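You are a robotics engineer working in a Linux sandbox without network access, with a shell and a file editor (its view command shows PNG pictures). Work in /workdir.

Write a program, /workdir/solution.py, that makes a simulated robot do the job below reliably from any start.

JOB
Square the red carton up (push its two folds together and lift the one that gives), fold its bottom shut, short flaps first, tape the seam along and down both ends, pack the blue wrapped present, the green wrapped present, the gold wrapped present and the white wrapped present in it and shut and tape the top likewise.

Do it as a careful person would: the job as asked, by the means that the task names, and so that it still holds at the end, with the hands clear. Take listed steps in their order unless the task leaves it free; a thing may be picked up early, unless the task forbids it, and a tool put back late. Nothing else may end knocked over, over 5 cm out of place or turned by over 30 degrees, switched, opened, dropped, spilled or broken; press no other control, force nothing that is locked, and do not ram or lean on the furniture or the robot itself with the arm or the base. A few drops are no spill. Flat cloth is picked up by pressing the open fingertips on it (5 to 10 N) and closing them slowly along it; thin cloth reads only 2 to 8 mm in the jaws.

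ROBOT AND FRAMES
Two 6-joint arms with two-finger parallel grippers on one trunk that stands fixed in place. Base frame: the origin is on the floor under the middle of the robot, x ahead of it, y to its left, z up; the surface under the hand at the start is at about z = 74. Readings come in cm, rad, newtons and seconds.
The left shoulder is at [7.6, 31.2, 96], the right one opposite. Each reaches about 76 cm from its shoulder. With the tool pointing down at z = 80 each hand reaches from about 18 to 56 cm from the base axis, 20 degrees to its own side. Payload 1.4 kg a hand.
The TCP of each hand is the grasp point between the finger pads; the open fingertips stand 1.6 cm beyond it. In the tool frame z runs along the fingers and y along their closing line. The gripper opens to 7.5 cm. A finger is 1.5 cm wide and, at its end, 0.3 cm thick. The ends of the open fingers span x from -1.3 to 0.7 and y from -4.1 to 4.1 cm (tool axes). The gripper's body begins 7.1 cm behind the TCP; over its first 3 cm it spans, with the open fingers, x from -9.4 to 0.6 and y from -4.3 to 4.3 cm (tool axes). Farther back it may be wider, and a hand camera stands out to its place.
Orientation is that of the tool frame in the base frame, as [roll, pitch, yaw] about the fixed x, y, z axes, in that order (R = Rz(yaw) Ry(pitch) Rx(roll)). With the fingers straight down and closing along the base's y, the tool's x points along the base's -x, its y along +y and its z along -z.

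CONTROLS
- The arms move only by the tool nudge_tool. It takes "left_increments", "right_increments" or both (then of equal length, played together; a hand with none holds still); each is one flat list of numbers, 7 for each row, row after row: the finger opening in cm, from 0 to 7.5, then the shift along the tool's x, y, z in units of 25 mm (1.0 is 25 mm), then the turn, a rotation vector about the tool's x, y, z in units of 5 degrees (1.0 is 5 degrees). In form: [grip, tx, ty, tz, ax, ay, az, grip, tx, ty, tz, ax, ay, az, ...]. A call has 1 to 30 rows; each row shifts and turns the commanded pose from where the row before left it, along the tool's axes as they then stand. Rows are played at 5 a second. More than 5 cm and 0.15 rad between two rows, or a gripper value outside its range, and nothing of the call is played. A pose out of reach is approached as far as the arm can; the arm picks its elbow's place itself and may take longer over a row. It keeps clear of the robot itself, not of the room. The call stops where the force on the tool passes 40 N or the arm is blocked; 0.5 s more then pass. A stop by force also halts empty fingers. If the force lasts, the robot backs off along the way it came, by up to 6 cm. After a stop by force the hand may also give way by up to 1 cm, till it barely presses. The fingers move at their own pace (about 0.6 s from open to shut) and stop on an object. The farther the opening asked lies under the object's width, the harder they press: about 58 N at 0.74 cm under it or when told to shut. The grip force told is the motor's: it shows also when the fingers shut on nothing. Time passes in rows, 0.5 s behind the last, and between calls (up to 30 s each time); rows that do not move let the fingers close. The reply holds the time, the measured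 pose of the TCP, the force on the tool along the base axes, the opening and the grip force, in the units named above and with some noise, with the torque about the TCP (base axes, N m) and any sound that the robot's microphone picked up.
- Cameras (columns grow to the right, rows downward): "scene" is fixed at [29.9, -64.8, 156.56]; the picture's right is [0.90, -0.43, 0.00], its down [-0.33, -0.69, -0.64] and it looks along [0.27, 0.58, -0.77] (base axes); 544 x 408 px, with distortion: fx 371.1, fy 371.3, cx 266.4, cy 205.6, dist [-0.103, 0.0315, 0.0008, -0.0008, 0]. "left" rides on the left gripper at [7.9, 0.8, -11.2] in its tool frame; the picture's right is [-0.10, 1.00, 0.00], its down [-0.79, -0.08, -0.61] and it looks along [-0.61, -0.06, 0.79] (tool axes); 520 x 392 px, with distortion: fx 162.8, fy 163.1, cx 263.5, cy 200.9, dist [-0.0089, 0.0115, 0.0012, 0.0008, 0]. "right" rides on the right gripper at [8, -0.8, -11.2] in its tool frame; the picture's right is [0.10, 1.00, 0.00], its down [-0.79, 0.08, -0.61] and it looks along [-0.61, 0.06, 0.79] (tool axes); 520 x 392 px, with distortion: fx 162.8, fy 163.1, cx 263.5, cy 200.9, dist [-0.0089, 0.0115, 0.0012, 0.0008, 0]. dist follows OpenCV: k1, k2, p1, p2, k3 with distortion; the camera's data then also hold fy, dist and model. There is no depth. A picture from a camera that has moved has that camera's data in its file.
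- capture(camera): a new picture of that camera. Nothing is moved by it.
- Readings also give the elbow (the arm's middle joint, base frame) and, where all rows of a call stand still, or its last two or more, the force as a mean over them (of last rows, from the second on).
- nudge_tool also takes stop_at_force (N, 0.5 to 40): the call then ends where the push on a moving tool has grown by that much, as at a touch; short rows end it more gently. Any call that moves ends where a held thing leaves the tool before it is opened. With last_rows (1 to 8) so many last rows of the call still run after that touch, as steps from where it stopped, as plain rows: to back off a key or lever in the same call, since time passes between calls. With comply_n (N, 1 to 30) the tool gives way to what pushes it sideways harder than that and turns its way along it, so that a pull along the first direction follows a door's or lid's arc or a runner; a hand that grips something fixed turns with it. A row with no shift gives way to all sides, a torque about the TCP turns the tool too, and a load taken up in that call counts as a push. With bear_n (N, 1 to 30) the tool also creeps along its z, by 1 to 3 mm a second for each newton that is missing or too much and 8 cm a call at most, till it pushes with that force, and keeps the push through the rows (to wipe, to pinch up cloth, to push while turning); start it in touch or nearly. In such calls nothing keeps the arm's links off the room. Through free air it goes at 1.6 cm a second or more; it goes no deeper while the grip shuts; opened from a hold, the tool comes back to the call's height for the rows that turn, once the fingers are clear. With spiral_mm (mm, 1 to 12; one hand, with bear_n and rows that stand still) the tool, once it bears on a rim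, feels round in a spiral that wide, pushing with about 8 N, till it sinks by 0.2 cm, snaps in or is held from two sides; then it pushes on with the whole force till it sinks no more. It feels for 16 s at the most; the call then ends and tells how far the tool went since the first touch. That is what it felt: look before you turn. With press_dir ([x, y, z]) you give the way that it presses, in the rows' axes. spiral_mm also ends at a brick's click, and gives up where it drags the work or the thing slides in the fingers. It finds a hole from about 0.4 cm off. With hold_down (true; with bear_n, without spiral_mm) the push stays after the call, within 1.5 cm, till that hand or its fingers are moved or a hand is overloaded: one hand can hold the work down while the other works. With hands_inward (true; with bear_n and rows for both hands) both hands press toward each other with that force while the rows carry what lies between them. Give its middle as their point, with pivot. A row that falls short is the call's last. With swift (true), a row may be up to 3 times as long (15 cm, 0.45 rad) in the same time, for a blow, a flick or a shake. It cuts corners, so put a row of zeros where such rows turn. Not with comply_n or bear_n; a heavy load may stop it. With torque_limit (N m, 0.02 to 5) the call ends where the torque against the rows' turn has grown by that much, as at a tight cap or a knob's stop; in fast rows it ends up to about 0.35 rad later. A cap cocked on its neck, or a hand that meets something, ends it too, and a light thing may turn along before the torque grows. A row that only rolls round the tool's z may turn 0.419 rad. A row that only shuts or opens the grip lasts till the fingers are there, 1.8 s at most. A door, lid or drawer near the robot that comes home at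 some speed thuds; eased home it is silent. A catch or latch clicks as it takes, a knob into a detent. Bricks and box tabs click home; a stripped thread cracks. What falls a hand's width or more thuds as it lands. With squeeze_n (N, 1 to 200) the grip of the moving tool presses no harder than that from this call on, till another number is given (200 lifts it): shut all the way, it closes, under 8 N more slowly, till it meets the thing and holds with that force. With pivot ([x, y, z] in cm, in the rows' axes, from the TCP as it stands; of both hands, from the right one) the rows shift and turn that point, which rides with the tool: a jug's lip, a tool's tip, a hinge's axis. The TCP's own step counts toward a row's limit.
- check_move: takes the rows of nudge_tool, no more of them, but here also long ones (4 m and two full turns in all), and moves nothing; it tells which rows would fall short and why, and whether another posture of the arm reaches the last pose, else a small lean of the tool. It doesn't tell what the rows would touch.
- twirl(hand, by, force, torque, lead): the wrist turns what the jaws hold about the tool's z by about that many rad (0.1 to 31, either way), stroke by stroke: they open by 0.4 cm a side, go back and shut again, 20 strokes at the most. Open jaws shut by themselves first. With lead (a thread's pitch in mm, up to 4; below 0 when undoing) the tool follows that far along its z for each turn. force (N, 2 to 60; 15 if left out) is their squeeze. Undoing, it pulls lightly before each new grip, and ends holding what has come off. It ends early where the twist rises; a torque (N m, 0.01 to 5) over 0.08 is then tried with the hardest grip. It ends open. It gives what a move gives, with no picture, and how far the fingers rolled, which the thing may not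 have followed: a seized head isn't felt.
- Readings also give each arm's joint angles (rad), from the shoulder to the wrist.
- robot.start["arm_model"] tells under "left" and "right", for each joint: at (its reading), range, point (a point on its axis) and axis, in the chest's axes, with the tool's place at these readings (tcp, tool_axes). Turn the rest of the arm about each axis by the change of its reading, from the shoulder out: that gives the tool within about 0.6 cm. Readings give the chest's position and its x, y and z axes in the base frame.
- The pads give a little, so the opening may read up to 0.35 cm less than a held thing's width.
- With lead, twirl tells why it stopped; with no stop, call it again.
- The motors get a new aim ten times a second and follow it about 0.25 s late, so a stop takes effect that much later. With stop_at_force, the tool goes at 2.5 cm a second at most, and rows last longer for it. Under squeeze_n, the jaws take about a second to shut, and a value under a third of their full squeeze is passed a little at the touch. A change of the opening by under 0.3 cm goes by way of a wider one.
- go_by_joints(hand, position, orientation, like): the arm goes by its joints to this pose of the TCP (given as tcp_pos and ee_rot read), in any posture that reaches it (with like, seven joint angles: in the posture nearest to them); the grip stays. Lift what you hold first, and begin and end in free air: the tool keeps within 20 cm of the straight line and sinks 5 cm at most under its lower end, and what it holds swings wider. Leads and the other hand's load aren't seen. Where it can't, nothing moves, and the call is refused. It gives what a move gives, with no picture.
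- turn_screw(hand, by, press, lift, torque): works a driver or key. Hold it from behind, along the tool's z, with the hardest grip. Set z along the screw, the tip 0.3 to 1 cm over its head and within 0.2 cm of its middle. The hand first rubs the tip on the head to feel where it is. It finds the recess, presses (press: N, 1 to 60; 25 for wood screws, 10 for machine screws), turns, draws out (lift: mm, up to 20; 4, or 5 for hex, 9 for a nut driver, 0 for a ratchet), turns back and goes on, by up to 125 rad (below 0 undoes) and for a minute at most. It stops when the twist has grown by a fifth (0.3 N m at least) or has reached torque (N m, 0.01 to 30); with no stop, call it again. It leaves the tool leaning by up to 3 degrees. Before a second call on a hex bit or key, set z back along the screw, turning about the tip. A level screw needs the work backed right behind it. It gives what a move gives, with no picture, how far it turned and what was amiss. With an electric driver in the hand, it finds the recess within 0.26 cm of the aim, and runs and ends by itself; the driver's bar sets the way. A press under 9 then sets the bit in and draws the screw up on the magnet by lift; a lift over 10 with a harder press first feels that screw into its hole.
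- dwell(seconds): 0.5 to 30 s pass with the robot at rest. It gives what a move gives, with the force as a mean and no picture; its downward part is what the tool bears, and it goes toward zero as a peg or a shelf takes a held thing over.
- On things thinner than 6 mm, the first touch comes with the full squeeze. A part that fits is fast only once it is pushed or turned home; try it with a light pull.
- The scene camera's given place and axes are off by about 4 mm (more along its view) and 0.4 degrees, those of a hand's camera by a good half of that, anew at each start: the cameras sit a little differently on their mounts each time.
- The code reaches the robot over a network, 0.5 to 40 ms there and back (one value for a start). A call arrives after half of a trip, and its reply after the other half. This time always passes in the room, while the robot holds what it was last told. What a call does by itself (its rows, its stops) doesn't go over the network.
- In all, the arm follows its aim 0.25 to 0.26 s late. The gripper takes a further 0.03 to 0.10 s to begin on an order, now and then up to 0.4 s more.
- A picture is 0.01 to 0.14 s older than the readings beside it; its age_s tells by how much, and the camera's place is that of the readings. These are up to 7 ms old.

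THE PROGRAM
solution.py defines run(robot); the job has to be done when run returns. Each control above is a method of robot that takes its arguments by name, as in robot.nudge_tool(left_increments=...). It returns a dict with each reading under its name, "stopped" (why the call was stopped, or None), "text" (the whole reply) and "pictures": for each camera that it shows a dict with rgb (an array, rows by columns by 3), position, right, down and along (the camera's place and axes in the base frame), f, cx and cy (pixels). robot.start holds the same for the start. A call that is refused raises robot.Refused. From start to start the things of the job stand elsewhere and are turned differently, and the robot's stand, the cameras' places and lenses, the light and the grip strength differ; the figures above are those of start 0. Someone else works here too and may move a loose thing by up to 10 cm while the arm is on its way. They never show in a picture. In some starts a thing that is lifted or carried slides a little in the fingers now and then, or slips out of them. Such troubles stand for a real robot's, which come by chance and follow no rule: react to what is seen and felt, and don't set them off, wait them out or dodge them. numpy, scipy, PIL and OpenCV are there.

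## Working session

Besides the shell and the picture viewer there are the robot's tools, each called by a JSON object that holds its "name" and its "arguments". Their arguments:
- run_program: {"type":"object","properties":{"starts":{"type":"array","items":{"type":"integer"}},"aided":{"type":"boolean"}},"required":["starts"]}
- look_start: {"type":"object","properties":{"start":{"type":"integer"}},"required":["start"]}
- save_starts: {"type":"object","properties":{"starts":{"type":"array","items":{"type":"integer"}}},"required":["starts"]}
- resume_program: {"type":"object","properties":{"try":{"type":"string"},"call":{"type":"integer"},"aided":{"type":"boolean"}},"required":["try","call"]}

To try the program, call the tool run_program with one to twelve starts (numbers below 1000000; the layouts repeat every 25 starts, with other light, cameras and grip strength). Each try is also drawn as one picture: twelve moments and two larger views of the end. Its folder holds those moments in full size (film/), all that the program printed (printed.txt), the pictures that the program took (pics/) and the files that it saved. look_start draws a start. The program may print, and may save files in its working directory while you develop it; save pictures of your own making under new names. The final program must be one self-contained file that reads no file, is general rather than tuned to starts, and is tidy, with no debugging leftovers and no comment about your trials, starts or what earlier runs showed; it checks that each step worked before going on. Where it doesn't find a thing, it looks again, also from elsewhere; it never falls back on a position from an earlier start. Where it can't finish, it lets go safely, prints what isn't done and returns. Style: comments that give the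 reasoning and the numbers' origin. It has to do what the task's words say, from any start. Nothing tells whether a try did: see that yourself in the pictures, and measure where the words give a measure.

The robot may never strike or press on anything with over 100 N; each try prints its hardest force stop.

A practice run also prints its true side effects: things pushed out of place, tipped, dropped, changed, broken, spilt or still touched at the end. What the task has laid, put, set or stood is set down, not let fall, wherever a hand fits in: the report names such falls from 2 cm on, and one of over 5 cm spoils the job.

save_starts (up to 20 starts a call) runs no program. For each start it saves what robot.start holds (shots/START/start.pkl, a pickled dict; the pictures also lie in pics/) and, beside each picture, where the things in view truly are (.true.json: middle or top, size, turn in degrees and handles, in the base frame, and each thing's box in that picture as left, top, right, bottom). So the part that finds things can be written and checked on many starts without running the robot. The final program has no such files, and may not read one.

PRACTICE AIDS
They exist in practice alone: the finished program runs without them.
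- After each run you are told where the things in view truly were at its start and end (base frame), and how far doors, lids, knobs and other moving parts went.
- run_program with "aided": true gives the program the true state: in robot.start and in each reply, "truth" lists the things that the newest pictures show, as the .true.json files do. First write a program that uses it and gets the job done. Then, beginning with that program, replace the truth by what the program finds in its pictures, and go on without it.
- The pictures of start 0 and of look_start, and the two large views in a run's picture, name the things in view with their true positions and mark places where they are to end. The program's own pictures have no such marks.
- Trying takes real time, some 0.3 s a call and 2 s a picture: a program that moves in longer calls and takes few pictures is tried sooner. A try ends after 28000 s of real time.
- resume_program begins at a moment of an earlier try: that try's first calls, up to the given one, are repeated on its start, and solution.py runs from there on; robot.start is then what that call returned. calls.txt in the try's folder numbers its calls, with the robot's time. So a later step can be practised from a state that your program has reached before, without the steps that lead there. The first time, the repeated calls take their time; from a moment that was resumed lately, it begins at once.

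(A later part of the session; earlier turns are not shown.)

```bash
cd /workdir && cat src/d_job.py src/e_square.py
```

```text
# ---------------------------------------------------------------- what is known of the table

class Errors:
    """How far the cameras, and with them the hands, are off their readings: a Kalman filter over all looks.

    For each arm: the joints' zeros, their play, the camera's shift on its mount and the shift of the arm's base.
    For the fixed camera: its shift and turn, and what a single picture errs. Play and the like are new at each look.
    """
    HAND = np.r_[1, 1, 1, 2.5, 2.5, 2.5, .2, .2, .2, .5, .5, .5, [.25] * 3, [.3] * 3]
    DOUBT = np.r_[HAND, HAND, [.4] * 6, [.15] * 6]
    FIRST = dict(left=0, right=18, scene=36)

    def __init__(self):
        self.mean, self.covariance = np.zeros(len(self.DOUBT)), np.diag(self.DOUBT ** 2)

    def begin(self, view):
        """Sets a new picture's error as far as it is known."""
        first, own = self.FIRST[view.arm.name if view.arm else 'scene'], [np.eye(6)] * 2
        if view.arm:
            p, R, points, axes = forward(view.arm.side, inverse(view.arm.side, *view.arm.reading())[0])
            own = [np.vstack([np.radians(np.cross(axes, p - points)).T, axes.T])] * 2 + [np.eye(6, 3) @ R, np.eye(6, 3)]
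        view.depends = np.zeros((6, len(self.mean)))
        view.depends[:, first:first + sum(part.shape[1] for part in own)] = np.hstack(own)
        new = np.arange(6, 12) + first
        self.mean[new] = self.covariance[new] = self.covariance[:, new] = 0
        self.covariance[new, new] = self.DOUBT[new] ** 2
        view.error = view.depends @ self.mean

    def of(self, views):
        depends = np.vstack([view.depends for view in views])
        return depends @ self.mean, depends @ self.covariance @ depends.T

    def learn(self, views, errors, arms):
        """Takes on what a fit has found."""
        mean, covariance = self.of(views)
        gain = self.covariance @ np.vstack([view.depends for view in views]).T @ np.linalg.inv(covariance)
        self.mean = self.mean + gain @ (errors[0] - mean)
        self.covariance = self.covariance - gain @ (covariance - errors[1]) @ gain.T
        for view in views:
            view.error = view.depends @ self.mean
        for arm in arms:
            own = self.mean[self.FIRST[arm.name]:]
            arm.correct(np.radians(own[:6] + own[6:12]), own[15:18])


class Job(Bot):
    """The robot and what its pictures have shown of the things."""

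    def __init__(self, robot):
        super().__init__(robot)
        self.carton, self.errors = None, Errors()
        self.places = {}                  # x, y and yaw of the presents, the gun and the leaflet
        self.front = self.side = None     # x of the table's front edge and y of its left one
        self.work = None                  # x, y and yaw of the carton while it is folded, taped and packed
        self.home = None                  # where the gun belongs

    def spot(self, pose, height=0):
        return X * col(pose[0]) + Y * col(pose[1]) + Z * (self.table + height)

    def expect(self, carton):
        self.carton, self.things['carton'] = carton, [carton.bounds()]

    def note(self, name, pose):
        """Notes where a thing lies, and the boxes that cover it."""
        foot, axes = self.spot(pose), rot(Z, pose[2])
        if name == 'leaflet':
            lean, face = np.degrees(np.arctan2(LEAFLET[0] / 2, LEAFLET[2])), LEAFLET * [.5, 0, 1]
            boxes = [Box(foot + axes @ (face / 2 + 3 * X), axes @ rot(Y, lean), [6 * cos(lean), LEAFLET[1], norm(face) + 2])]
        elif name == 'gun':
            up = GUN_HALF * Z
            parts = [(X + up, 0, 2 * HANDLE), (ROLL + up, 0, [10, 10, 5.8]), (ROLL + up, 45, [10, 10, 5.8]),
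                     (mix(ROLL, ROLLER, .7) + up, azimuth(ROLLER - ROLL), [10, 3, 5.8])]
            boxes = [Box(foot + axes @ middle, axes @ rot(Z, yaw), size) for middle, yaw, size in parts]
        else:
            size = PRESENTS[name][0]
            boxes = [Box(foot + size[2] / 2 * Z, axes, size)]
        self.places[name], self.things[name] = np.array(pose), boxes

    def view(self, arm=None):
        """A picture from a hand's camera, or else the fixed one, without the parts that the robot hides."""
        name = arm.name if arm else 'scene'
        reply = self.robot.capture(camera=name)
        self.state = {**self.state, **reply}
        view = View(reply['pictures'][name], arm.reading()[0] if arm else None)
        if arm:
            p, R = arm.reading()
            half = arm.gap() / 2
            for s in (1, -1):
                finger = [(x, s * (half + y), z) for z, xs, ys in ((1.6, (-1.3, .7), (0, .35)), (-7.1, (-9.4, .7), (0, 2.9)))
                          for x in xs for y in ys]
                view.hide(p + finger @ R.T, 3)
            view.hide(p + grid((-9.4, .8), (-4.8, 4.8), (-7, -10.3)) @ R.T, 3)
            view.hide(p + np.vstack([grid((-4.4, -.3), (-4, 4), (-9, -15.5))]) @ R.T, 3)
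            view.arm = arm
        self.errors.begin(view)
        for other in (self.left, self.right):
            centres, radii = other.balls(inverse(other.side, *other.pose())[0], other.gap())
            if other is not arm:
                view.cover(centres, radii + 1.5)
        return view

    def hide_things(self, view, ignore=()):
        for name in self.places:
            if name != 'leaflet' and name not in ignore:
                for box in self.things.get(name, ()):
                    view.hide(box.corners(), 4)

    def match(self, views, guesses, doubt):
        """Fits the carton to pictures, from each guess and then from farther off, as it may have been moved."""
        borders = [view.border(view.carton_mask()) for view in views]
        best = (-1,)
        for stray in (0, 0, 3, 3, 6, 6, 6, 9, 9, 9, 9, 9):
            for guess in guesses:
                start = guess.numbers + stray * np.r_[self.random.normal(0, [.7, .7, 2]), np.zeros(9)]
                numbers, share, errors = fit(lambda n: carton_solid(n, guess.stance, self.table), start, doubt,
                                             views, borders, self.errors.of(views), reach=14 if best[0] < 0 else 30)
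                if share > best[0]:
                    best = share, Carton(numbers, guess.stance, self.table), errors
            if best[0] > .72:
                break
            doubt = np.maximum(doubt, np.r_[5, 5, 15, np.zeros(9)])
        return best

    def look(self, *arms, shift=2., rack=3., flaps=4., guesses=()):
        """Finds the carton anew, and with it how far these hands are from their readings. Returns the views."""
        views = [self.view(arm) for arm in (None, *arms)]
        for view in views:
            self.hide_things(view)
        doubt = np.r_[shift, shift, 3 * shift, rack, np.broadcast_to(flaps, 4), np.zeros(4)]
        share, carton, errors = self.match(views, [self.carton, *guesses], doubt)
        if share < .5:
            raise Trouble('the carton is not as expected')
        self.expect(carton)
        self.errors.learn(views, errors, (self.left, self.right))
        return views

    def overlook(self, *arms):
        """Takes these hands, or both, out of the way, to where their cameras see the whole table."""
        places = {self.right: ([32, -38, 106], aim(8, 64)), self.left: ([32, 14, 106], aim(-18, 64))}
        for arm in arms or sorted(places, key=lambda arm: -arm.p[2]):
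            arm.at = TIP
            self.travel(arm, np.array(places[arm][0], float), places[arm][1], 0)

    def hover(self, arm, x):
        """Takes the fingertips to x, pointing down as steeply as the arm can, for a look at what lies below."""
        arm.at, dips = TIP, grid(range(66, 25, -5))
        heading = .7 * arm.bearing(x)
        dip = self.choose(arm, dips, lambda dip: [(x, aim(heading, dip))], 0, cost=-dips[:, 0] / 40)[0]
        self.travel(arm, x, aim(heading, dip), 0)

    def until_still(self, name='carton'):
        """Repeats an approach that ends with a look, till the thing lies where the hand was aimed. Someone may move it."""
        for _ in range(4):
            before = self.carton.numbers[:3] if name == 'carton' else self.places[name]
            yield
            change = (self.carton.numbers[:3] if name == 'carton' else self.places[name]) - before
            if norm(change[:2]) < 2.5 and abs(wrap(change[2], 180)) < 10:
                return
        raise Trouble('the %s does not lie still' % name)

    def find(self, name, views, near=None):
        """Looks for a present or the gun, all over the table or near a place. Tells whether it was found."""
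        gun = name == 'gun'
        yaws = np.arange(-90, 90, 9) if gun else np.arange(0, 180, 20)
        if near is None:
            poses = grid(np.arange(self.front + 2, 76, 1 + gun), np.arange(-80, -10, 2) if gun else np.arange(-30, 42), yaws)
        else:
            poses = grid(np.arange(-13, 14) + near[0], np.arange(-13, 14) + near[1], yaws)
        for view in views:
            for box in self.things['carton'] + self.things['leaflet']:
                view.hide(box.corners())
        found = [locate([view], gun_marks() if gun else present_marks(name), poses, self.table) for view in views]
        pose, score = max(found, key=lambda one: one[1])
        if score > (.5 if gun else .22):
            self.note(name, pose)
        return score > (.5 if gun else .22)

    def spy(self, name, arm):
        """Finds a present or the gun anew, from where the hand is, or else from other places."""
        if self.find(name, [self.view(arm)], self.places[name]):
            return
        last = self.places[name]
        for x, y in ((last[0] - 8, last[1]), (34, last[1] + 12), (34, last[1] - 12), (48, last[1] / 2)):
            self.hover(arm, np.array([min(x, 50), y, self.table + 28]))
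            if self.find(name, [self.view(arm), self.view()]):
                return
        raise Trouble('the %s is not to be found' % name)


def flat_carton(job, views):
    """Finds the flat carton. Its slits, 16 cm from one fold and 22 from the other, tell which way round it lies."""
    guesses = []
    for view in views[1:]:
        red = view.on_level(np.argwhere(view.carton_mask())[:, ::-1], job.table + 1)
        if len(red) > 500:
            middle, (a, b), yaw = cv2.minAreaRect(red[:, :2].astype(np.float32))
            guesses.append(Carton([*middle, wrap(yaw + 90 * (b > a) + 90, 180) - 90, 2] + [0] * 8, ON_LONG_WALL, job.table))
    doubt = np.r_[5, 5, 20, np.zeros(9)]
    share, carton, errors = job.match(views, guesses, doubt) if guesses else (0, None, None)
    if share < .6:
        raise Trouble('the flat carton is not to be seen')

    def slit(along):
        spots = grid(along + np.arange(-1.4, 1.5, .2), np.r_[-12:-5.5:.5, 6:12.5:.5], [0]) @ rot(Z, carton.yaw).T
        depth = 0
        for view, error in zip(views, errors[0].reshape(-1, 6)):
            pixels = view.project(job.spot(carton.numbers, 1.2) + spots, error)
            light = view.read(view.light * view.open, pixels).reshape(15, -1)
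            depth += ((1 - light.min(0) / (np.median(light, 0) + 1)) * light.all(0)).sum()
        return depth

    if slit(LONG - SHORT) > slit(SHORT - LONG):
        _, carton, errors = job.match(views, [carton.changed(carton.numbers[:3] + [0, 0, 180])], doubt)
    job.expect(carton)
    job.errors.learn(views, errors, (job.left, job.right))


def survey(job):
    """Finds the carton, the presents, the gun, the leaflet and the table's edges."""
    left, right = job.left, job.right
    job.things = {'unseen': [Box([50, -20, job.table], np.eye(3), [60, 140, 24])]}
    job.overlook()
    views = [job.view(arm) for arm in (None, left, right)]
    flat_carton(job, views)
    job.note('leaflet', locate(views, leaflet_marks(), grid(range(50, 96), range(-54, 10, 3), range(-36, 37, 3)), job.table)[0])
    for view in views:
        view.hide(job.carton.bounds().corners(), 3)
    x, y = job.carton.centre[:2]
    job.front = x - 6 - table_edge(views[1:], grid([x - 6], np.arange(-30, 36) + y, [job.table]), -X)
    # Closer looks, and from other places as long as something is missing.
    missing, seen = ['gun', *PRESENTS], {left: [views[1]], right: [views[2]]}
    for x, aside in ((41, 0), (50, 12), (30, 10), (48, -6), (40, 20), (30, -8)):
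        for arm, y, names in ((right, -50 - aside / 2, ['gun']), (left, 4 + aside, list(PRESENTS))):
            if set(names) & set(missing):
                job.hover(arm, np.array([x, y, job.table + 26]))
                seen[arm].append(job.look(arm, shift=.2, rack=0, flaps=0)[1])
                missing = [name for name in missing if name not in names or not job.find(name, seen[arm])]
    if missing:
        raise Trouble('not found: ' + ', '.join(missing))
    del job.things['unseen']
    for view in seen[left]:
        job.hide_things(view)
    side = max(job.places[name][1] for name in PRESENTS)
    job.side = side = side + table_edge(seen[left], grid(np.arange(4, 48) + job.front, [side], [job.table]), Y)
    # Beside the table stands a sideboard, a hand's width higher and with tall things on it; to the right is a wall.
    job.things['room'] = [Box([70, side + 23, job.table], np.eye(3), [60, 40, 18]),
                          Box([75, side + 37, job.table], np.eye(3), [50, 40, 64]),
                          Box([50, side - 125, job.table], np.eye(3), [140, 40, 200])]
    # Here both arms reach all round the carton, and the gun gets behind it, with room to spare.
    job.work, job.home = np.array([max(41.5, job.front + 10), -13, -35]), job.places['gun']


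# ---------------------------------------------------------------- squaring up
FOLD = LONG + SHORT                       # from the middle of the flat carton to a fold
FLAT = np.array([FOLD + .2, WALLS[0] + FLAP])


def footprint_room(job, poses, half, ignore=()):
    """How far a rectangle on the table, at each of these poses, keeps from the things."""
    rim = np.vstack([grid(np.linspace(-1, 1, 13), (-1, 1), [0]), grid((-1, 1), np.linspace(-1, 1, 9), [0])]) * [*half, 0]
    turns, middles = rot(Z, poses[:, 2]), job.spot(poses.T, 2)[:, None]
    room = np.full(len(poses), 20.)
    for box in job.boxes(('carton', *ignore)):
        inside = abs((box.centre - middles) @ turns)[:, 0, :2] - half
        room = np.minimum(room, np.minimum(box.distance(middles + rim @ np.swapaxes(turns, 1, 2)).min(1), inside.max(1) + 20 * (inside.max(1) > 0)))
    return room


def at_fold(job, arm, pose, along, lean, angles):
    """A hand's fingertips at its fold, as the right fold rises about the crease 16 cm from it.

    The fingers slope by 40 degrees: upright ones would load the wrist too much at the 13 N that start the creases.
    """
    e, t = az(pose[2]), az(pose[2] + 90)
    R = frame(arm.side * e * np.tan(np.radians(40)) - Z + t * col(lean), -t)
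    middle = job.spot(pose, BOARD) + t * col(along)
    if arm is job.left:
        return [(middle - (FOLD + .25 + 1.2) * e, R)]
    return [(middle + (LONG - SHORT) * e + (2 * SHORT + .5 + 1.2 * (a == 0)) * (e * cos(a) + Z * sin(a)), R) for a in angles]


FOLD_HOLDS = grid((-3.5, -2, 0, 2, 3.5), (.15, .35))
FOLD_COST = .03 * abs(FOLD_HOLDS[:, 0] + 1) + .5 * FOLD_HOLDS[:, 1]


def squaring_score(job, poses):
    """How well the flat carton could be squared at each of these poses."""
    score = np.minimum(footprint_room(job, poses, FLAT) + .6, (poses[:, 0] - 9 - job.front) / 2)
    alive = score > 0
    for arm in (job.left, job.right):
        ways = at_fold(job, arm, poses[alive].T[..., None], *FOLD_HOLDS.T, (0, 60, 130))
        rating = job.rate(arm, [(x + Z * .6, R) for x, R in ways], .4, ('carton', 'arm'), .6)
        score[alive] = np.minimum(score[alive], (rating - FOLD_COST + FOLD_COST.min()).max(1))
    # The squared tube is then clamped from both sides, which suits the arms best straight ahead of them.
    tube = job.spot(poses.T) - SHORT * az(poses[:, 2])
    return score - (np.maximum(abs(tube[:, :2] - [42, -10]) - [5, 6], 0) / 10).sum(1) - np.maximum(abs(wrap(poses[:, 2] + 92)) - 12, 0) / 25


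def drag_way(job):
    """Poses by which the flat carton gets to a good place for squaring, clear of the things."""
    now = job.carton.numbers[:3]
    axes = [np.arange(-12, 13) * 1.5, np.arange(-16, 17) * 1.5, wrap(-90 - now[2]) // 12 * 6 + np.arange(-20, 21) * 6]
    poses, shape = now + grid(*axes), [len(axis) for axis in axes]
    room = np.minimum(footprint_room(job, poses, FLAT), poses[:, 0] - 6 - job.front)
    toll = (1 + 4 * np.maximum(2 - room, 0) ** 2).reshape(shape)
    cost = np.where((poses == now).all(1), 0, np.inf).reshape(shape)
    steps = generate_binary_structure(3, 3)
    for _ in range(60):
        for around, length in ((generate_binary_structure(3, 1), 1), (generate_binary_structure(3, 2), 1.4), (steps, 1.7)):
            cost = np.minimum(cost, minimum_filter(cost, footprint=around, mode='nearest') + length * toll)
    good = np.nonzero((room > 0) & (abs(wrap(poses[:, 2] + 90)) < 32))[0]
    merit = squaring_score(job, poses[good]) - .006 * cost.ravel()[good]
    way = [np.array(np.unravel_index(good[merit.argmax()], shape))]
    while cost[tuple(way[0])] > 0:
        moves = grid(*[(-1, 0, 1)] * 3).astype(int)
        near = np.clip(way[0] + moves, 0, np.array(shape) - 1)
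        way.insert(0, near[np.argmin(cost[tuple(near.T)] + np.where(moves.any(1), .99 * norm(moves), 1e9) * toll[tuple(way[0])])])
    return poses[np.ravel_multi_index(np.array(way).T, shape)]


def drag(job, way):
    """Drags the flat carton under two fingertips. Only steep ones grip it better than the table does."""
    spots = grid(np.linspace(-16, 16, 9), (-10, -5, 0, 5, 10))
    options = np.array([(*spot, heading, dip) for spot in spots for heading in (-30, 0, 30) for dip in (62, 70, 80)])

    def track(arm, u, v, heading, dip):
        points = [job.spot(pose, 1.1) + az(pose[2]) * col(u) + az(pose[2] + 90) * col(v) for pose in way]
        return [(x, aim(arm.bearing(x) + heading, dip)) for x in points]

    merits = []
    for arm in (job.left, job.right):
        poses = track(arm, *options.T)
        rating = job.rate(arm, [(x + Z, R) for x, R in poses[::3] + poses[-1:]], 0, ('carton', 'arm'), 1)
        merits.append((np.minimum(rating, .5) + options[:, 3] / 60 - abs(options[:, 2]) / 600).reshape(len(spots), -1))
    # The farther apart, the better they turn it; the left one has to stay left of the other, and the middle between.
    ends = [np.array([x for x, _ in track(job.left, *spots.T, 0, 90)])[k] for k in (0, -1)]
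    apart = np.minimum(*[norm(x[:, None] - x) * ((x[:, None] - x)[..., 1] > 8) for x in ends])
    pairs = np.minimum(merits[0].max(1)[:, None], merits[1].max(1)) + np.minimum(apart, 28) / 25 - norm(spots[:, None] + spots) / 60
    tracks = {arm: track(arm, *options.reshape(len(spots), -1, 4)[k, merit[k].argmax()])
              for arm, merit, k in zip((job.left, job.right), merits, np.unravel_index(pairs.argmax(), pairs.shape))}
    for arm, poses in tracks.items():
        job.travel(arm, poses[0][0] + 4 * Z, poses[0][1], 0)
    job.move({arm: [Aim(*poses[0], force=-Z), Aim(force=-3.5 * Z)] for arm, poses in tracks.items()}, 1)
    # The soft arms would trail by over 1 cm, so they lead with the table's friction.
    job.move({arm: [Aim(x, R, force=1.5 * (x - before) / max(norm(x - before), .7) - 3.5 * Z)
                    for (before, _), (x, R) in zip(poses, poses[1:])] for arm, poses in tracks.items()}, .8)
    job.move({arm: [Aim(arm.point()), Aim(arm.point() + 12 * Z, aim(arm.bearing(arm.p), 52))] for arm in tracks}, 2)
    job.expect(job.carton.changed(way[-1]))
    job.look(job.left, job.right, shift=4, rack=0, flaps=0)


def lay_out(job):
    """Drags the flat carton to where both hands get at its folds, unless it lies well."""
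    for _ in range(8):
        now = squaring_score(job, job.carton.numbers[None, :3])[0]
        if now > .6:
            return
        way = drag_way(job)
        if squaring_score(job, way[-1:])[0] < now + .25:
            return
        drag(job, way[:9])


def square(job):
    """Pushes the folds together, lifts the right one, and bends the tube past square so that it stays so."""
    left, right = job.left, job.right
    holds, gaps = {}, {left: 0, right: .75}          # the right fold nests in the slot between the fingertips
    for _ in job.until_still():
        lay_out(job)
        for arm in gaps:
            arm.at = TIP
            holds[arm] = job.choose(arm, FOLD_HOLDS, lambda *hold: [(x + .6 * Z, R) for x, R in at_fold(
                job, arm, job.carton.numbers, *hold, (0, 60, 130))], .4, ('carton', 'arm'), FOLD_COST, .6)
            x, R = at_fold(job, arm, job.carton.numbers, *holds[arm], [0])[0]
            job.travel(arm, x + 8 * Z, R, gaps[arm])
        job.look(left, right, shift=.5, rack=0, flaps=0)
    e = az(job.carton.yaw)
    starts = {arm: at_fold(job, arm, job.carton.numbers, *holds[arm], [0])[0] for arm in gaps}
    job.move({arm: [Aim(x + 1.5 * Z, R)] for arm, (x, R) in starts.items()}, 1.5)
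    job.move({arm: [Aim(x, force=-2 * Z)] for arm, (x, R) in starts.items()}, .6)
    job.move({arm: [Aim(arm.point() + 1.2 * arm.side * e, force=arm.side * e - Z)] for arm in gaps}, .2)

    def push(force, x, step=1.):
        if not job.move({left: [Aim(force=force * e - 3 * Z)], right: [Aim(x, force=-force * e)]}, step):
            raise Trouble('the folds do not give')

    job.move({left: [Aim(force=7 * e - 3 * Z)], right: [Aim(force=-7 * e - Z)]}, .5)
    fold = right.point()
    hinge = fold - (2 * SHORT + .4) * e
    for force in range(7, 23, 3):
        push(force, fold + 2.5 * Z, .5)
        if (fold - right.point()) @ e > 2.2:
            raise Trouble('the fingers slipped off the fold')
        if (right.point() - fold)[2] > 1.9:
            break

    def arc(angle, out=0.):
        return hinge + (2 * SHORT + out) * (e * cos(angle) + Z * sin(angle))

    for angle, force in ((20, 9), (30, 6), (45, 4), (60, 3), (70, 3)):
        push(force, arc(angle, .3))
        if norm(right.point() - hinge) < 2 * SHORT - 2.5:
            raise Trouble('the fingers slipped off the fold')
    # The jaws now straddle the rising corner and press it down, which pins the tube while the left hand leaves.
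    inward = right.R[:, 2]
    right.move(arc(75) + inward, grip=3, force=3 * inward, step=.4)
    right.move(arc(88) + inward, force=-2 * e - 5 * Z, step=1)
    job.move({left: [Aim(left.aimed() - 2 * e + 6 * Z), Aim(left.aimed() - 10 * e + 16 * Z)]}, 2)
    # The creases spring back by 60 degrees, or by 45 once they have been held bent for a while; beyond 135 the flaps jam.
    job.move({right: [Aim(arc(angle) + inward, force=-e - 4 * Z) for angle in (100, 112, 124, 132)]}, 1)
    job.wait(10)
    job.move({right: [Aim(arc(angle) + inward * depth) for angle, depth in ((117, .5), (102, .5), (90, .5), (80, -1), (75, -4), (75, -9))]}, 1)
    middle = hinge - LONG * e
    flat, pose = job.carton, [*(job.carton.centre + (middle - job.carton.centre) @ e * e)[:2], job.carton.yaw]
    job.expect(flat.changed(pose, 86))
    job.overlook()
    job.look(left, right, rack=15, flaps=0, guesses=[flat.changed(pose, 50), flat])
    if job.carton.rack < 76:
        raise Trouble('the carton did not stay square')


# ---------------------------------------------------------------- turning and swivelling

def turn_over(job, axis, angle, goal):
    """Clamps the carton between the open fingertips of both hands and turns it a quarter about one of its own axes."""
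    hands, gap, force = (job.left, job.right), 6, 8
    half = (LONG if axis is X else SHORT) + BOARD

    def stage(t):
        """The carton on its way. It is lifted by just 2 cm, so that it could not fall far."""
        u = np.clip((t - .12) / .76, 0, 1)
        now = job.carton.numbers[:3]
        return job.carton.changed(mix(now, goal, u), stance=rot(axis, angle * u) @ job.carton.stance), u, min(2, 17 * t, 17 - 17 * t)

    def clamp(arm, t, bearing, first, last, face, back=0):
        carton, u, lift = stage(t)
        leftwards = rot(Z, carton.yaw) @ axis
        leftwards = leftwards * np.sign(leftwards[1])
        # The fingers lean off the clamp's axis in a direction that turns with the carton.
        swing = bearing + angle * u * (rot(Z, carton.yaw) @ axis @ leftwards)
        lean, slope = rot(leftwards, swing) @ np.cross(leftwards, Z), mix(first, last, u)
        z = -arm.side * leftwards * col(cos(slope)) + lean * col(sin(slope))
        return carton.centre + lift * Z + arm.side * leftwards * (half + .3 + back), frame(z, lean * col(face)), -arm.side * leftwards

    ways, options = {}, grid(range(-90, 200, 10), range(5, 50, 10), range(5, 50, 10), (1, -1))
    for _ in job.until_still():
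        for arm in hands:
            arm.at = TIP
            ways[arm] = job.choose(arm, options, lambda *way: [clamp(arm, t, *way, back) for t, back in (
                (0, 3), (0, 0), (.12, 0), (.3, 0), (.5, 0), (.7, 0), (.88, 0), (1, 0), (1, 3))], gap, ('carton', 'arm'), room=1.5)
            job.travel(arm, *clamp(arm, 0, *ways[arm], 4)[:2], gap)
        job.look(*hands, shift=.7, flaps=0)

    def go(stages, step):
        aims = {arm: [] for arm in hands}
        for arm in hands:
            for t, back, push in stages:
                x, R, inward = clamp(arm, t, *ways[arm], back)
                aims[arm].append(Aim(x - .3 * Z * (t == 1), R, gap, push * inward))
        if not job.move(aims, step):
            raise Trouble('the hands were stopped while turning the carton')

    go([(0, 2, 0)], 1.5)
    go([(0, 0, 0), (0, 0, 2), (0, 0, force)], .5)
    go([(t, 0, force) for t in np.linspace(.12, .88, 11)], 1.3)
    go([(1, 0, force), (1, 0, 0), (1, 1.5, 0), (1, 4, 0)], .7)
    before = job.carton
    job.expect(stage(1)[0])
    job.look(*hands, flaps=0, guesses=[before])
    if not np.allclose(job.carton.stance, rot(axis, angle) @ before.stance):
        raise Trouble('the carton did not turn')


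def swivel(job, goal, *senses):
    """Pinches a standing long flap and slides the carton to the goal, in the given sense or the one that suits the arm."""
    arm = job.right

    def pinch(t, along, lean, face, side, sense, above=0):
        start = job.carton.numbers[:3]
        yaw = start[2] + t * sense * ((goal[2] - start[2]) * sense % 180)
        z = -Z * col(cos(lean)) - az(yaw) * col(sin(lean))
        point = job.spot(mix(start, goal, t), job.carton.rim[2] - job.table + FLAP - 2.2 + above)
        return point + az(yaw) * col(along) + (SHORT + BOARD / 2) * az(yaw + 90 * side), frame(z, np.cross(az(yaw + 90 * face), z))

    arm.at, options = TIP, grid((-6, -3, 0, 3, 6), range(-60, 61, 10), (1, -1), (1, -1), senses or (1, -1))
    job.overlook(job.left)
    for _ in job.until_still():
        hold = job.choose(arm, options, lambda *hold: [pinch(t, *hold, above) for t, above in (
            (0, 6), (0, 0), (.25, 0), (.5, 0), (.75, 0), (1, 0), (1, 6))], 5, ('carton',), abs(options) @ [.02, .002, 0, 0, 0] + (goal[2] - job.carton.yaw) * options[:, 4] % 180 / 900)
        job.travel(arm, *pinch(0, *hold, 6), 5)
        job.look(arm, shift=.7)
    arm.move(*pinch(0, *hold, 3))
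    arm.move(*pinch(0, *hold), step=1)
    arm.move(grip=0)
    job.move({arm: [pinch(t, *hold) for t in np.linspace(.1, 1, 10)]}, 1.5)
    arm.move(grip=4)
    arm.move(*pinch(1, *hold, 7), step=1.5)
    job.expect(job.carton.changed(goal))
    job.look(arm)
```

```bash
cd /workdir && cat src/f_shut.py src/g_tape.py
```

```text
# ---------------------------------------------------------------- folding the flaps
RIGHT, FAR, LEFT, NEAR = range(4)
SET = .59                                 # the share of a bend that a crease keeps, after it was held for 25 s
MOMENTS = 36, 27                          # N cm that bend a long and a short crease


class Flap:
    """An upper flap of the standing carton. Its angle counts from upright, inwards."""

    def __init__(self, carton, which):
        self.out = az(carton.yaw + 90 * which - 90)
        self.hinge = carton.centre + WALLS[which % 2] * Z + self.out * ((SHORT, LONG)[which % 2] + BOARD / 2)

    def along(self, angle):
        return Z * col(cos(angle)) - self.out * col(sin(angle))

    def at(self, angle, radius, off=0):
        return self.hinge + self.along(angle) * col(radius) + self.along(angle - 90) * col(off)

    def polar(self, x, off):
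        inward, up = (self.hinge - x) @ self.out, (x - self.hinge)[2]
        radius = np.hypot(inward, up)
        return np.degrees(np.arctan2(inward, up) + off / radius), radius


def set_flap(job, which, angle):
    upper = job.carton.upper.copy()
    upper[which] = angle
    job.expect(job.carton.changed(upper=upper))


class Push:
    """One hand's way of folding a flap with its fingertips."""

    def __init__(self, job, arm, which, last):
        self.job, self.arm, self.which, self.last = job, arm, which, last
        self.first = job.carton.upper[which]
        self.moment = MOMENTS[which % 2]
        # Two fingertips side by side keep the near wall from turning, which would shear the carton.
        self.gap = OPEN if which == NEAR else 0
        options = grid([0] if which == NEAR else range(40, 91, 10), range(15, 51, 5), range(30, 76, 5))
        wish = {RIGHT: (70, 20, 35), FAR: (80, 30, 60), LEFT: (70, 20, 35), NEAR: (0, 20, 55)}[which]
        arm.at, boards = TIP, job.carton.boards()
        job.things['carton'] = boards[:4 + which] + boards[5 + which:]
        self.way = job.choose(arm, options, lambda *way: [self.ready(way)] + [
            self.touch(t, way=way) for t in np.linspace(0, 1 if which % 2 else .7, 5)],
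            self.gap, ('arm',), abs(options - wish) @ [.004, .01, .005], 1.5)
        job.expect(job.carton)

    def angle(self, t):
        return self.first + (self.last - self.first) * t

    def touch(self, t, off=.5, way=None):
        heading, low, steep = self.way if way is None else way
        carton, angle = self.job.carton, self.angle(t)
        x = Flap(carton, self.which).at(angle, mix(6.6, 5.4, (angle - 45) / 45), off)
        if self.which == FAR:
            # Fingers that reach over from the side meet this flap's edge first, 3 cm short of their tips.
            x = x + 1.5 * az(carton.yaw + 90) + Flap(carton, FAR).along(angle - 90) * mix(1.2, 0, angle / 50)
        return x, aim(carton.yaw - self.arm.side * heading, mix(low, steep, t))

    def ready(self, way=None):
        x, R = self.touch(0, 2.5, way)
        return x + Z * (4 if self.which == FAR else 0), R

    def aim(self, t):
        flap, angle = Flap(self.job.carton, self.which), self.angle(t)
        x, R = self.touch(t)
        # A push towards the hinge as well presses the carton onto the table.
        force = flap.along(angle + 90) * self.moment / flap.polar(x, 0)[1] - 1.5 * flap.along(angle) * cos(min(angle, 90))
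        return Aim(x, R, force=force * mix(.3, 1, (angle - self.first) / 15))

    def behind(self, t):
        """By how much the flap lags. Also learns how stiff its crease is."""
        flap, angle = Flap(self.job.carton, self.which), self.angle(t)
        got, radius = flap.polar(self.arm.point(), (self.touch(t)[0] - flap.hinge) @ flap.along(angle - 90))
        log('      %s th %.0f got %.0f r %.1f M %.0f/%.0f' % (self.arm.name[0], angle, got, radius, self.moment, self.arm.pushing() @ flap.along(got + 90) * radius))
        if radius < 3:
            raise Trouble('the fingers slid down the flap')
        if angle > self.first + 12:
            self.moment = np.clip(self.arm.pushing() @ flap.along(got + 90) * radius + .3 * (angle - got),
                                  .85 * MOMENTS[self.which % 2], 60)
        return angle - got


def push_flaps(job, flaps, last):
    """Folds two opposite flaps to this angle and lets go. Each hand holds the light carton against the other's push."""
    for _ in job.until_still():
        pushes = [Push(job, arm, which, last) for arm, which in zip((job.right, job.left), flaps)]
        for push in pushes:
            job.travel(push.arm, *push.ready(), push.gap)
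        job.look(job.left, job.right, shift=.7)
    job.move({push.arm: [push.ready(), push.touch(0, 2)] for push in pushes}, 1.5)
    before = 0
    for t in np.r_[0, np.linspace(.14, 1, int(last / 22) + 1)]:
        for _ in range(3):
            job.move({push.arm: [push.aim((before + t) / 2), push.aim(t)] for push in pushes}, .7)
            before = t
            lags = [push.behind(t) for push in pushes]
            note(job)
            if (max(lags) if t == 1 else np.mean(lags)) < 6:
                break
        if np.mean(lags) > 10:
            raise Trouble('a flap does not fold')
    job.wait(25)
    job.move({push.arm: [push.touch(.8, .8), push.touch(.6, 1.5), push.touch(.45, 2)] for push in pushes}, 1)
    for push in pushes:
        set_flap(job, push.which, SET * last)


def lock_short_flaps(job, bias):
    """Folds the left flap while the right hand's fingertips hold one short flap each. Tells whether it went.

    The short flaps spring back by 15 degrees from shut, and a long flap would jam against their edges.
    """
    left, right, last = job.left, job.right, 66

    def press(heading, dip, above):
        return job.carton.at(bias, -.8, above), aim(job.carton.yaw + heading, dip)

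    def pinch(dip, angle, back=0):
        # On the flap's near end and in its plane: a pinch bends it without pushing the carton away.
        R = rot(az(job.carton.yaw), angle) @ aim(job.carton.yaw, dip)
        return Flap(job.carton, LEFT).at(angle, 5.9) + (2.4 - LONG) * az(job.carton.yaw) - back * R[..., 2], R

    options, dips = grid((76, 82, 88), range(50, 71, 4)), grid(range(12, 43, 5))
    for _ in job.until_still():
        first, job.things['carton'] = job.carton.upper[LEFT], job.carton.boards()
        dip = job.choose(left, dips, lambda dip: [pinch(dip, first, 6), pinch(dip, last), pinch(dip, SET * last, 6)],
                         2, ('carton', 'arm'), dips[:, 0] / 100)[0]
        job.travel(left, *pinch(dip, first, 6), 4)
        way = job.choose(right, options, lambda *way: [press(*way, 4), press(*way, 7)], OPEN, cost=abs(options - [85, 54]) @ [.01, .01])
        job.travel(right, *press(*way, 5), OPEN)
        job.look(left, right, shift=.7, flaps=(4, 8, 4, 8))
    first, miss, along = job.carton.upper[LEFT], O, az(job.carton.yaw)
    job.move({right: [press(*way, 4)], left: [pinch(dip, first, 4)]}, 1)
    # The arms come to rest some millimetres off their aim, and here 6 mm are all there is to spare.
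    for above, force in ((3.2, 0), (2.6, 0), (-.7, 3)):
        miss = miss + .7 * (right.point() - press(*way, 0)[0]) @ along * along
        right.move(press(*way, above)[0] - miss, force=-force * Z, step=.6)
    note(job, 'pressed', f1(right.point() - press(*way, -.7)[0]))
    left.move(*pinch(dip, first), step=1)
    left.move(grip=0)
    for angles in ((10, 20), (30,), (42, 54, last)):
        job.move({left: [Aim(*pinch(dip, angle), force=-2 * Z) for angle in angles]}, 1)
        note(job, 'pinch', angles[-1], f1(left.point() - left.aimed()), f1(rotvec(left.pose()[1] @ left.R.T)))
        # A jammed flap levers the carton up, and the hand with it.
        jammed = (left.point() - left.aimed())[2] > 1.2
        if jammed:
            break
    if jammed:
        left.move(*pinch(dip, 0), step=1)
    else:
        job.wait(10)
        left.move(*pinch(dip, SET * last), step=1)
        for which, angle in ((LEFT, SET * last), (FAR, 85), (NEAR, 85)):
            set_flap(job, which, angle)
    left.move(grip=3)
    left.shift(-6 * left.R[:, 2], step=1.5)
    right.move(right.aimed() - 3 * right.R[:, 2], step=1)
    right.move(*press(*way, 8))
    return not jammed


def shut(job):
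    """Folds the upper flaps, the short ones first. The long ones are left standing like a roof."""
    push_flaps(job, (FAR, NEAR), 127)
    if not any(lock_short_flaps(job, bias) for bias in (0, 0, .6, -.6, 1.1, -1.1)):
        raise Trouble('the left flap jams on the short ones')
    push_flaps(job, (RIGHT, LEFT), 92)
    job.look(job.left, job.right, shift=.7, flaps=(10, 0, 10, 0))
    if min(job.carton.upper[[LEFT, RIGHT]]) < 38:
        raise Trouble('the long flaps sprang open')


# ---------------------------------------------------------------- taping
GUN_BALLS = np.array([(-4, 0, 0, 2), (0, 0, 0, 2), (4, 0, 0, 2), (*ROLL, 5.7), (19, -1.5, 0, 2), (*ROLLER, 1.25)])
GUN_WEIGHT = 4.4
# A hold is the side of the camera (1 towards the roller) and the lean of the fingers. The gun can be fetched only with
# the camera towards the handle's end. Held so, its way along the seam is longer than the arm's, so it is regripped.
TAPING = 1, 15


def on_handle(job, pose, face, lean, above=0):
    """The right hand on the gun's handle, close to the roll, where the gun's weight twists it least."""
    ahead = az(pose[2])
    return job.spot(pose, GUN_HALF - .3 + above) + 4.5 * ahead, frame(ahead * col(sin(lean)) - Z * col(cos(lean)), face * ahead)


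def gun_in_hand(job, hold):
    """The middle of the handle and the gun's axes, in tool axes."""
    x, R = on_handle(job, O, *hold)
    return (job.spot(O, GUN_HALF) - x) @ R, R.T


def fetching(job, *poses):
    """The hold for taking the gun from, or to, these poses."""
    job.right.at, leans = O, grid(range(15, 46, 5))
    return -1, job.choose(job.right, leans, lambda lean: [on_handle(job, pose, -1, lean, above) for pose in poses for above in (0, 6)],
                          6, ('gun', 'arm'), leans[:, 0] / 100, .5)[0]


def take_gun(job, hold):
    arm, tilts = job.right, grid(range(0, 31, 5))
    for _ in job.until_still('gun'):
        def over(tilt):
            return on_handle(job, job.places['gun'], hold[0], hold[1] + tilt, 12)

        arm.at = O
        job.travel(arm, *over(*job.choose(arm, tilts, lambda tilt: [over(tilt)], 6, cost=tilts[:, 0] / 100)), 6)
        job.spy('gun', arm)
    arm.at = O
    job.travel(arm, *on_handle(job, job.places['gun'], *hold, 6), 6)
    for above in (3.5, 0):
        arm.move(*on_handle(job, job.places['gun'], *hold, above), step=1)
    arm.move(grip=0)
    if abs(arm.gap() - 2 * HANDLE[1]) > .6:
        raise Trouble('the hand missed the gun')
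    note(job, 'gun gap', arm.gap(), f1(job.places['gun']), gun_truth(job))
    middle, axes = gun_in_hand(job, hold)
    arm.carry(np.c_[middle + GUN_BALLS[:, :3] @ axes.T, GUN_BALLS[:, 3]], (GUN_WEIGHT, middle + axes @ (10 * X)))
    del job.things['gun']
    arm.shift(5 * Z, step=1)


def lay_gun(job, pose, hold):
    arm = job.right
    arm.at = O
    job.travel(arm, *on_handle(job, pose, *hold, 5))
    arm.move(*on_handle(job, pose, *hold, .5), step=1)
    # The table takes the weight before the fingers open.
    arm.carry()
    arm.move(*on_handle(job, pose, *hold), step=.25)
    arm.move(grip=6)
    arm.shift(6 * Z, step=1.5)
    job.note('gun', pose)


def gun_stand(job, hold):
    """A free place on the table where the gun lies across the arm's way, and can be held from either side."""
    arm, poses = job.right, grid(np.arange(job.front + 3, 58, 2), np.arange(-72, -24, 2), range(-130, 131, 10))
    balls = job.spot(poses.T, GUN_HALF)[:, None] + GUN_BALLS[:, :3] @ np.swapaxes(rot(Z, poses[:, 2]), 1, 2)
    room = [balls[..., 0] - job.front, balls[..., 1] - job.side + 97, norm(balls[..., :2] - job.work[:2]) - 20]
    room = (np.min(room + [box.distance(balls) for box in job.boxes(('gun',))], 0) - GUN_BALLS[:, 3]).min(1)
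    poses, room, arm.at = poses[room > 0], room[room > 0], O
    return job.choose(arm, poses, lambda *pose: [on_handle(job, pose, *one, above) for one in (hold, TAPING) for above in (0, 8)],
                      6, ('gun', 'arm'), np.maximum(1 - room / 5, 0) + norm(poses - job.home) / 400, .5)


class Roller:
    """The gun's roller on its way over the carton, from the far wall to the near one."""

    def __init__(self, job):
        self.job, self.arm, self.aside = job, job.right, 0
        middle, self.axes = gun_in_hand(job, TAPING)
        self.arm.at = middle + self.axes @ ROLLER

    def pose(self, along, above, slope):
        """The gun stands in the seam's plane, with its handle rising towards the robot by this slope."""
        carton = self.job.carton
        return carton.at(along, self.aside, above), rot(Z, carton.yaw) @ rot(Y, slope) @ rot(X, 90) @ self.axes.T

    def go(self, along, above, slope, ahead=0, down=0, step=.6):
        """Returns where the roller has got to, along the seam and above the rim."""
        carton = self.job.carton
        if not self.arm.move(*self.pose(along, above, slope), force=ahead * az(carton.yaw) - down * Z, step=step):
            raise Trouble('the gun was stopped')
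        got = (self.arm.point() - carton.rim) @ rot(Z, carton.yaw)
        self.aside = np.clip(self.aside - .6 * got[1], -1.5, 1.5)
        log(self.job.robot.n, 'aim %.1f %.1f g%.0f' % (along, above, slope), 'at', f1(got), 'F', f1(self.arm.pushing() @ rot(Z, carton.yaw)), roller_truth(self.job))
        return got[0], got[2]


def flatten(job):
    """Presses the roof flat with one fingertip on each flap, and holds the carton so."""
    arm = job.left

    def press(heading, dip, above, gap=None, force=0):
        z = aim(job.carton.yaw + heading, dip)[..., 2]
        return Aim(job.carton.at(-6, 0, above), frame(z, np.cross(az(job.carton.yaw + 90 + .7 * heading), z)), gap, -force * Z)

    arm.at, options = TIP, grid(range(-40, 1, 10), range(50, 71, 4))
    for _ in job.until_still():
        heading, dip = job.choose(arm, options, lambda heading, dip: [press(heading, dip - 6, 9), press(heading, dip, .4, force=16)],
                                  OPEN, ('carton', 'arm'), abs(options[:, 0] + 20) / 100)
        job.travel(arm, *press(heading, dip - 6, 9)[:2], OPEN)
        job.look(arm, shift=.7, flaps=(6, 0, 6, 0))
    ridge = 4.3 / np.tan(np.radians(min(job.carton.upper[[LEFT, RIGHT]])))
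    for step in (press(heading, dip - 6, ridge + 2), press(heading, dip - 4, ridge, force=1), press(heading, dip - 2, .6 * ridge, force=6),
                 press(heading, dip, .6, 5, 12), press(heading, dip, .4, force=16)):
        if not job.move({arm: [step]}, 1):
            raise Trouble('the left hand was stopped on the roof')
        note(job, 'flatten', f1((arm.point() - job.carton.rim) @ rot(Z, job.carton.yaw)), f1(arm.pushing()))
    if (arm.point() - job.carton.rim)[2] > 1.5:
        raise Trouble('the flaps do not go down')
    job.expect(job.carton.changed(upper=[90] * 4))
    job.look(arm, shift=.7, flaps=0)


def hold_aside(job):
    """Moves the left hand from the seam to the carton's left side, out of the gun's way."""
    arm, carton = job.left, job.carton
    ahead = az(carton.yaw)

    def press(along, heading, dip, above, force=O):
        return Aim(carton.at(along, 6.3, above), aim(carton.yaw + heading, dip), 0, force)

    arm.move(force=O, step=1)
    job.move({arm: [Aim(arm.aimed() + 4 * Z), Aim(arm.aimed() + 5 * Z + 6 * az(carton.yaw + 90), grip=0)]}, 1.5)
    job.things['gun'] = [Box(carton.at(-10, 0, 18), rot(Z, carton.yaw), [52, 2 * GUN_HALF, 32])]
    options = grid((-5, -2, 1), range(-80, -29, 10), range(46, 67, 4))
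    way = job.choose(arm, options, lambda *way: [press(*way, 4), press(*way, .4, -14 * Z - 2.5 * ahead)], 0, ('carton', 'arm'), room=1)
    del job.things['gun']
    job.travel(arm, *press(*way, 4)[:2], 0)
    if not job.move({arm: [press(*way, .5, -Z), press(*way, .4, -14 * Z)]}, 1):
        raise Trouble('the left hand was stopped on the carton')


def run_tape(job):
    """Lays one strip up the far wall, along the seam and down the near wall. It sticks where the roller bears 4 N or more."""
    roller, wall = Roller(job), LONG + BOARD + GUN_BALLS[-1, 3]
    job.travel(job.right, *roller.pose(wall + 3, 9, 62))
    flatten(job)
    shot(job, 'left')
    # At this slope the gun's neck clears the carton's edge.
    roller.go(wall + 2.2, 2, 66, step=1.5)
    roller.go(wall + 2.2, -5, 74, step=1)
    s, z = roller.go(wall, -5, 74, -1.5)
    for above, slope, push in ((-5, 74, 3.5), (-5, 74, 5.5), (-3.8, 71, 5.5), (-2.6, 68, 5.5), (-1.4, 65, 5.5), (-1, 63, 2.5)):
        s, z = roller.go(s, above, slope, -push)
    shot(job, 'left')
    # Round the edges it goes lightly, or the soft arm would jump.
    far = s
    for above in np.arange(-.4, 3, .4):
        s, z = roller.go(far, above, 62, -2)
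        if s < far - 1.2:
            break
    top = roller.go(s, 1.2, 60, 0, 3)[1]
    for along in (s, 9, 7.5, 6):
        top = roller.go(along, top, 60, -.7, 6)[1]
    # The tape now holds the flaps down.
    hold_aside(job)
    for along in np.arange(3.5, -9.1, -2.5):
        top = roller.go(along, top, 54 + along, -.7, 6, 1)[1]
    for along in np.arange(-9.8, -15, -.5):
        s, z = roller.go(along, top, 42, 0, 2.5)
        if z < top - 1.2:
            break
    else:
        raise Trouble('the roller did not find the near edge')
    s, z = roller.go(-wall, -1.7, 42, 2, .5)
    job.left.move(force=-14 * Z - 2.5 * az(job.carton.yaw), step=1)
    for above, push in ((-1.9, 4), (-1.9, 5.5), (-2.8, 5.5), (-3.7, 5.5), (-4.6, 5.5), (-5.4, 5.5)):
        roller.go(s, above, 42, push, 1)
    # Tipped on, the gun brings its blade down on the tape.
    for slope in range(46, 71, 4):
        job.heard = ''
        roller.go(s, -5.4, slope, 3)
        if 'snap' in job.heard:
            break
    roller.go(s - 3, -5, slope, step=1)
    roller.go(s - 4, 5, slope, step=2)
    job.left.move(force=O, step=1)
    job.left.shift(6 * Z + 8 * az(job.carton.yaw + 90), step=2)
    job.look(job.left, flaps=0)


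def turn_gun(job):
    hold = fetching(job, job.places['gun'])
    stand = gun_stand(job, hold)
    take_gun(job, hold)
    lay_gun(job, stand, hold)


def tape(job):
    take_gun(job, TAPING)
    run_tape(job)
    lay_gun(job, job.places['gun'], TAPING)


def return_gun(job):
    hold = fetching(job, job.places['gun'], job.home)
    take_gun(job, hold)
    lay_gun(job, job.home, hold)
```

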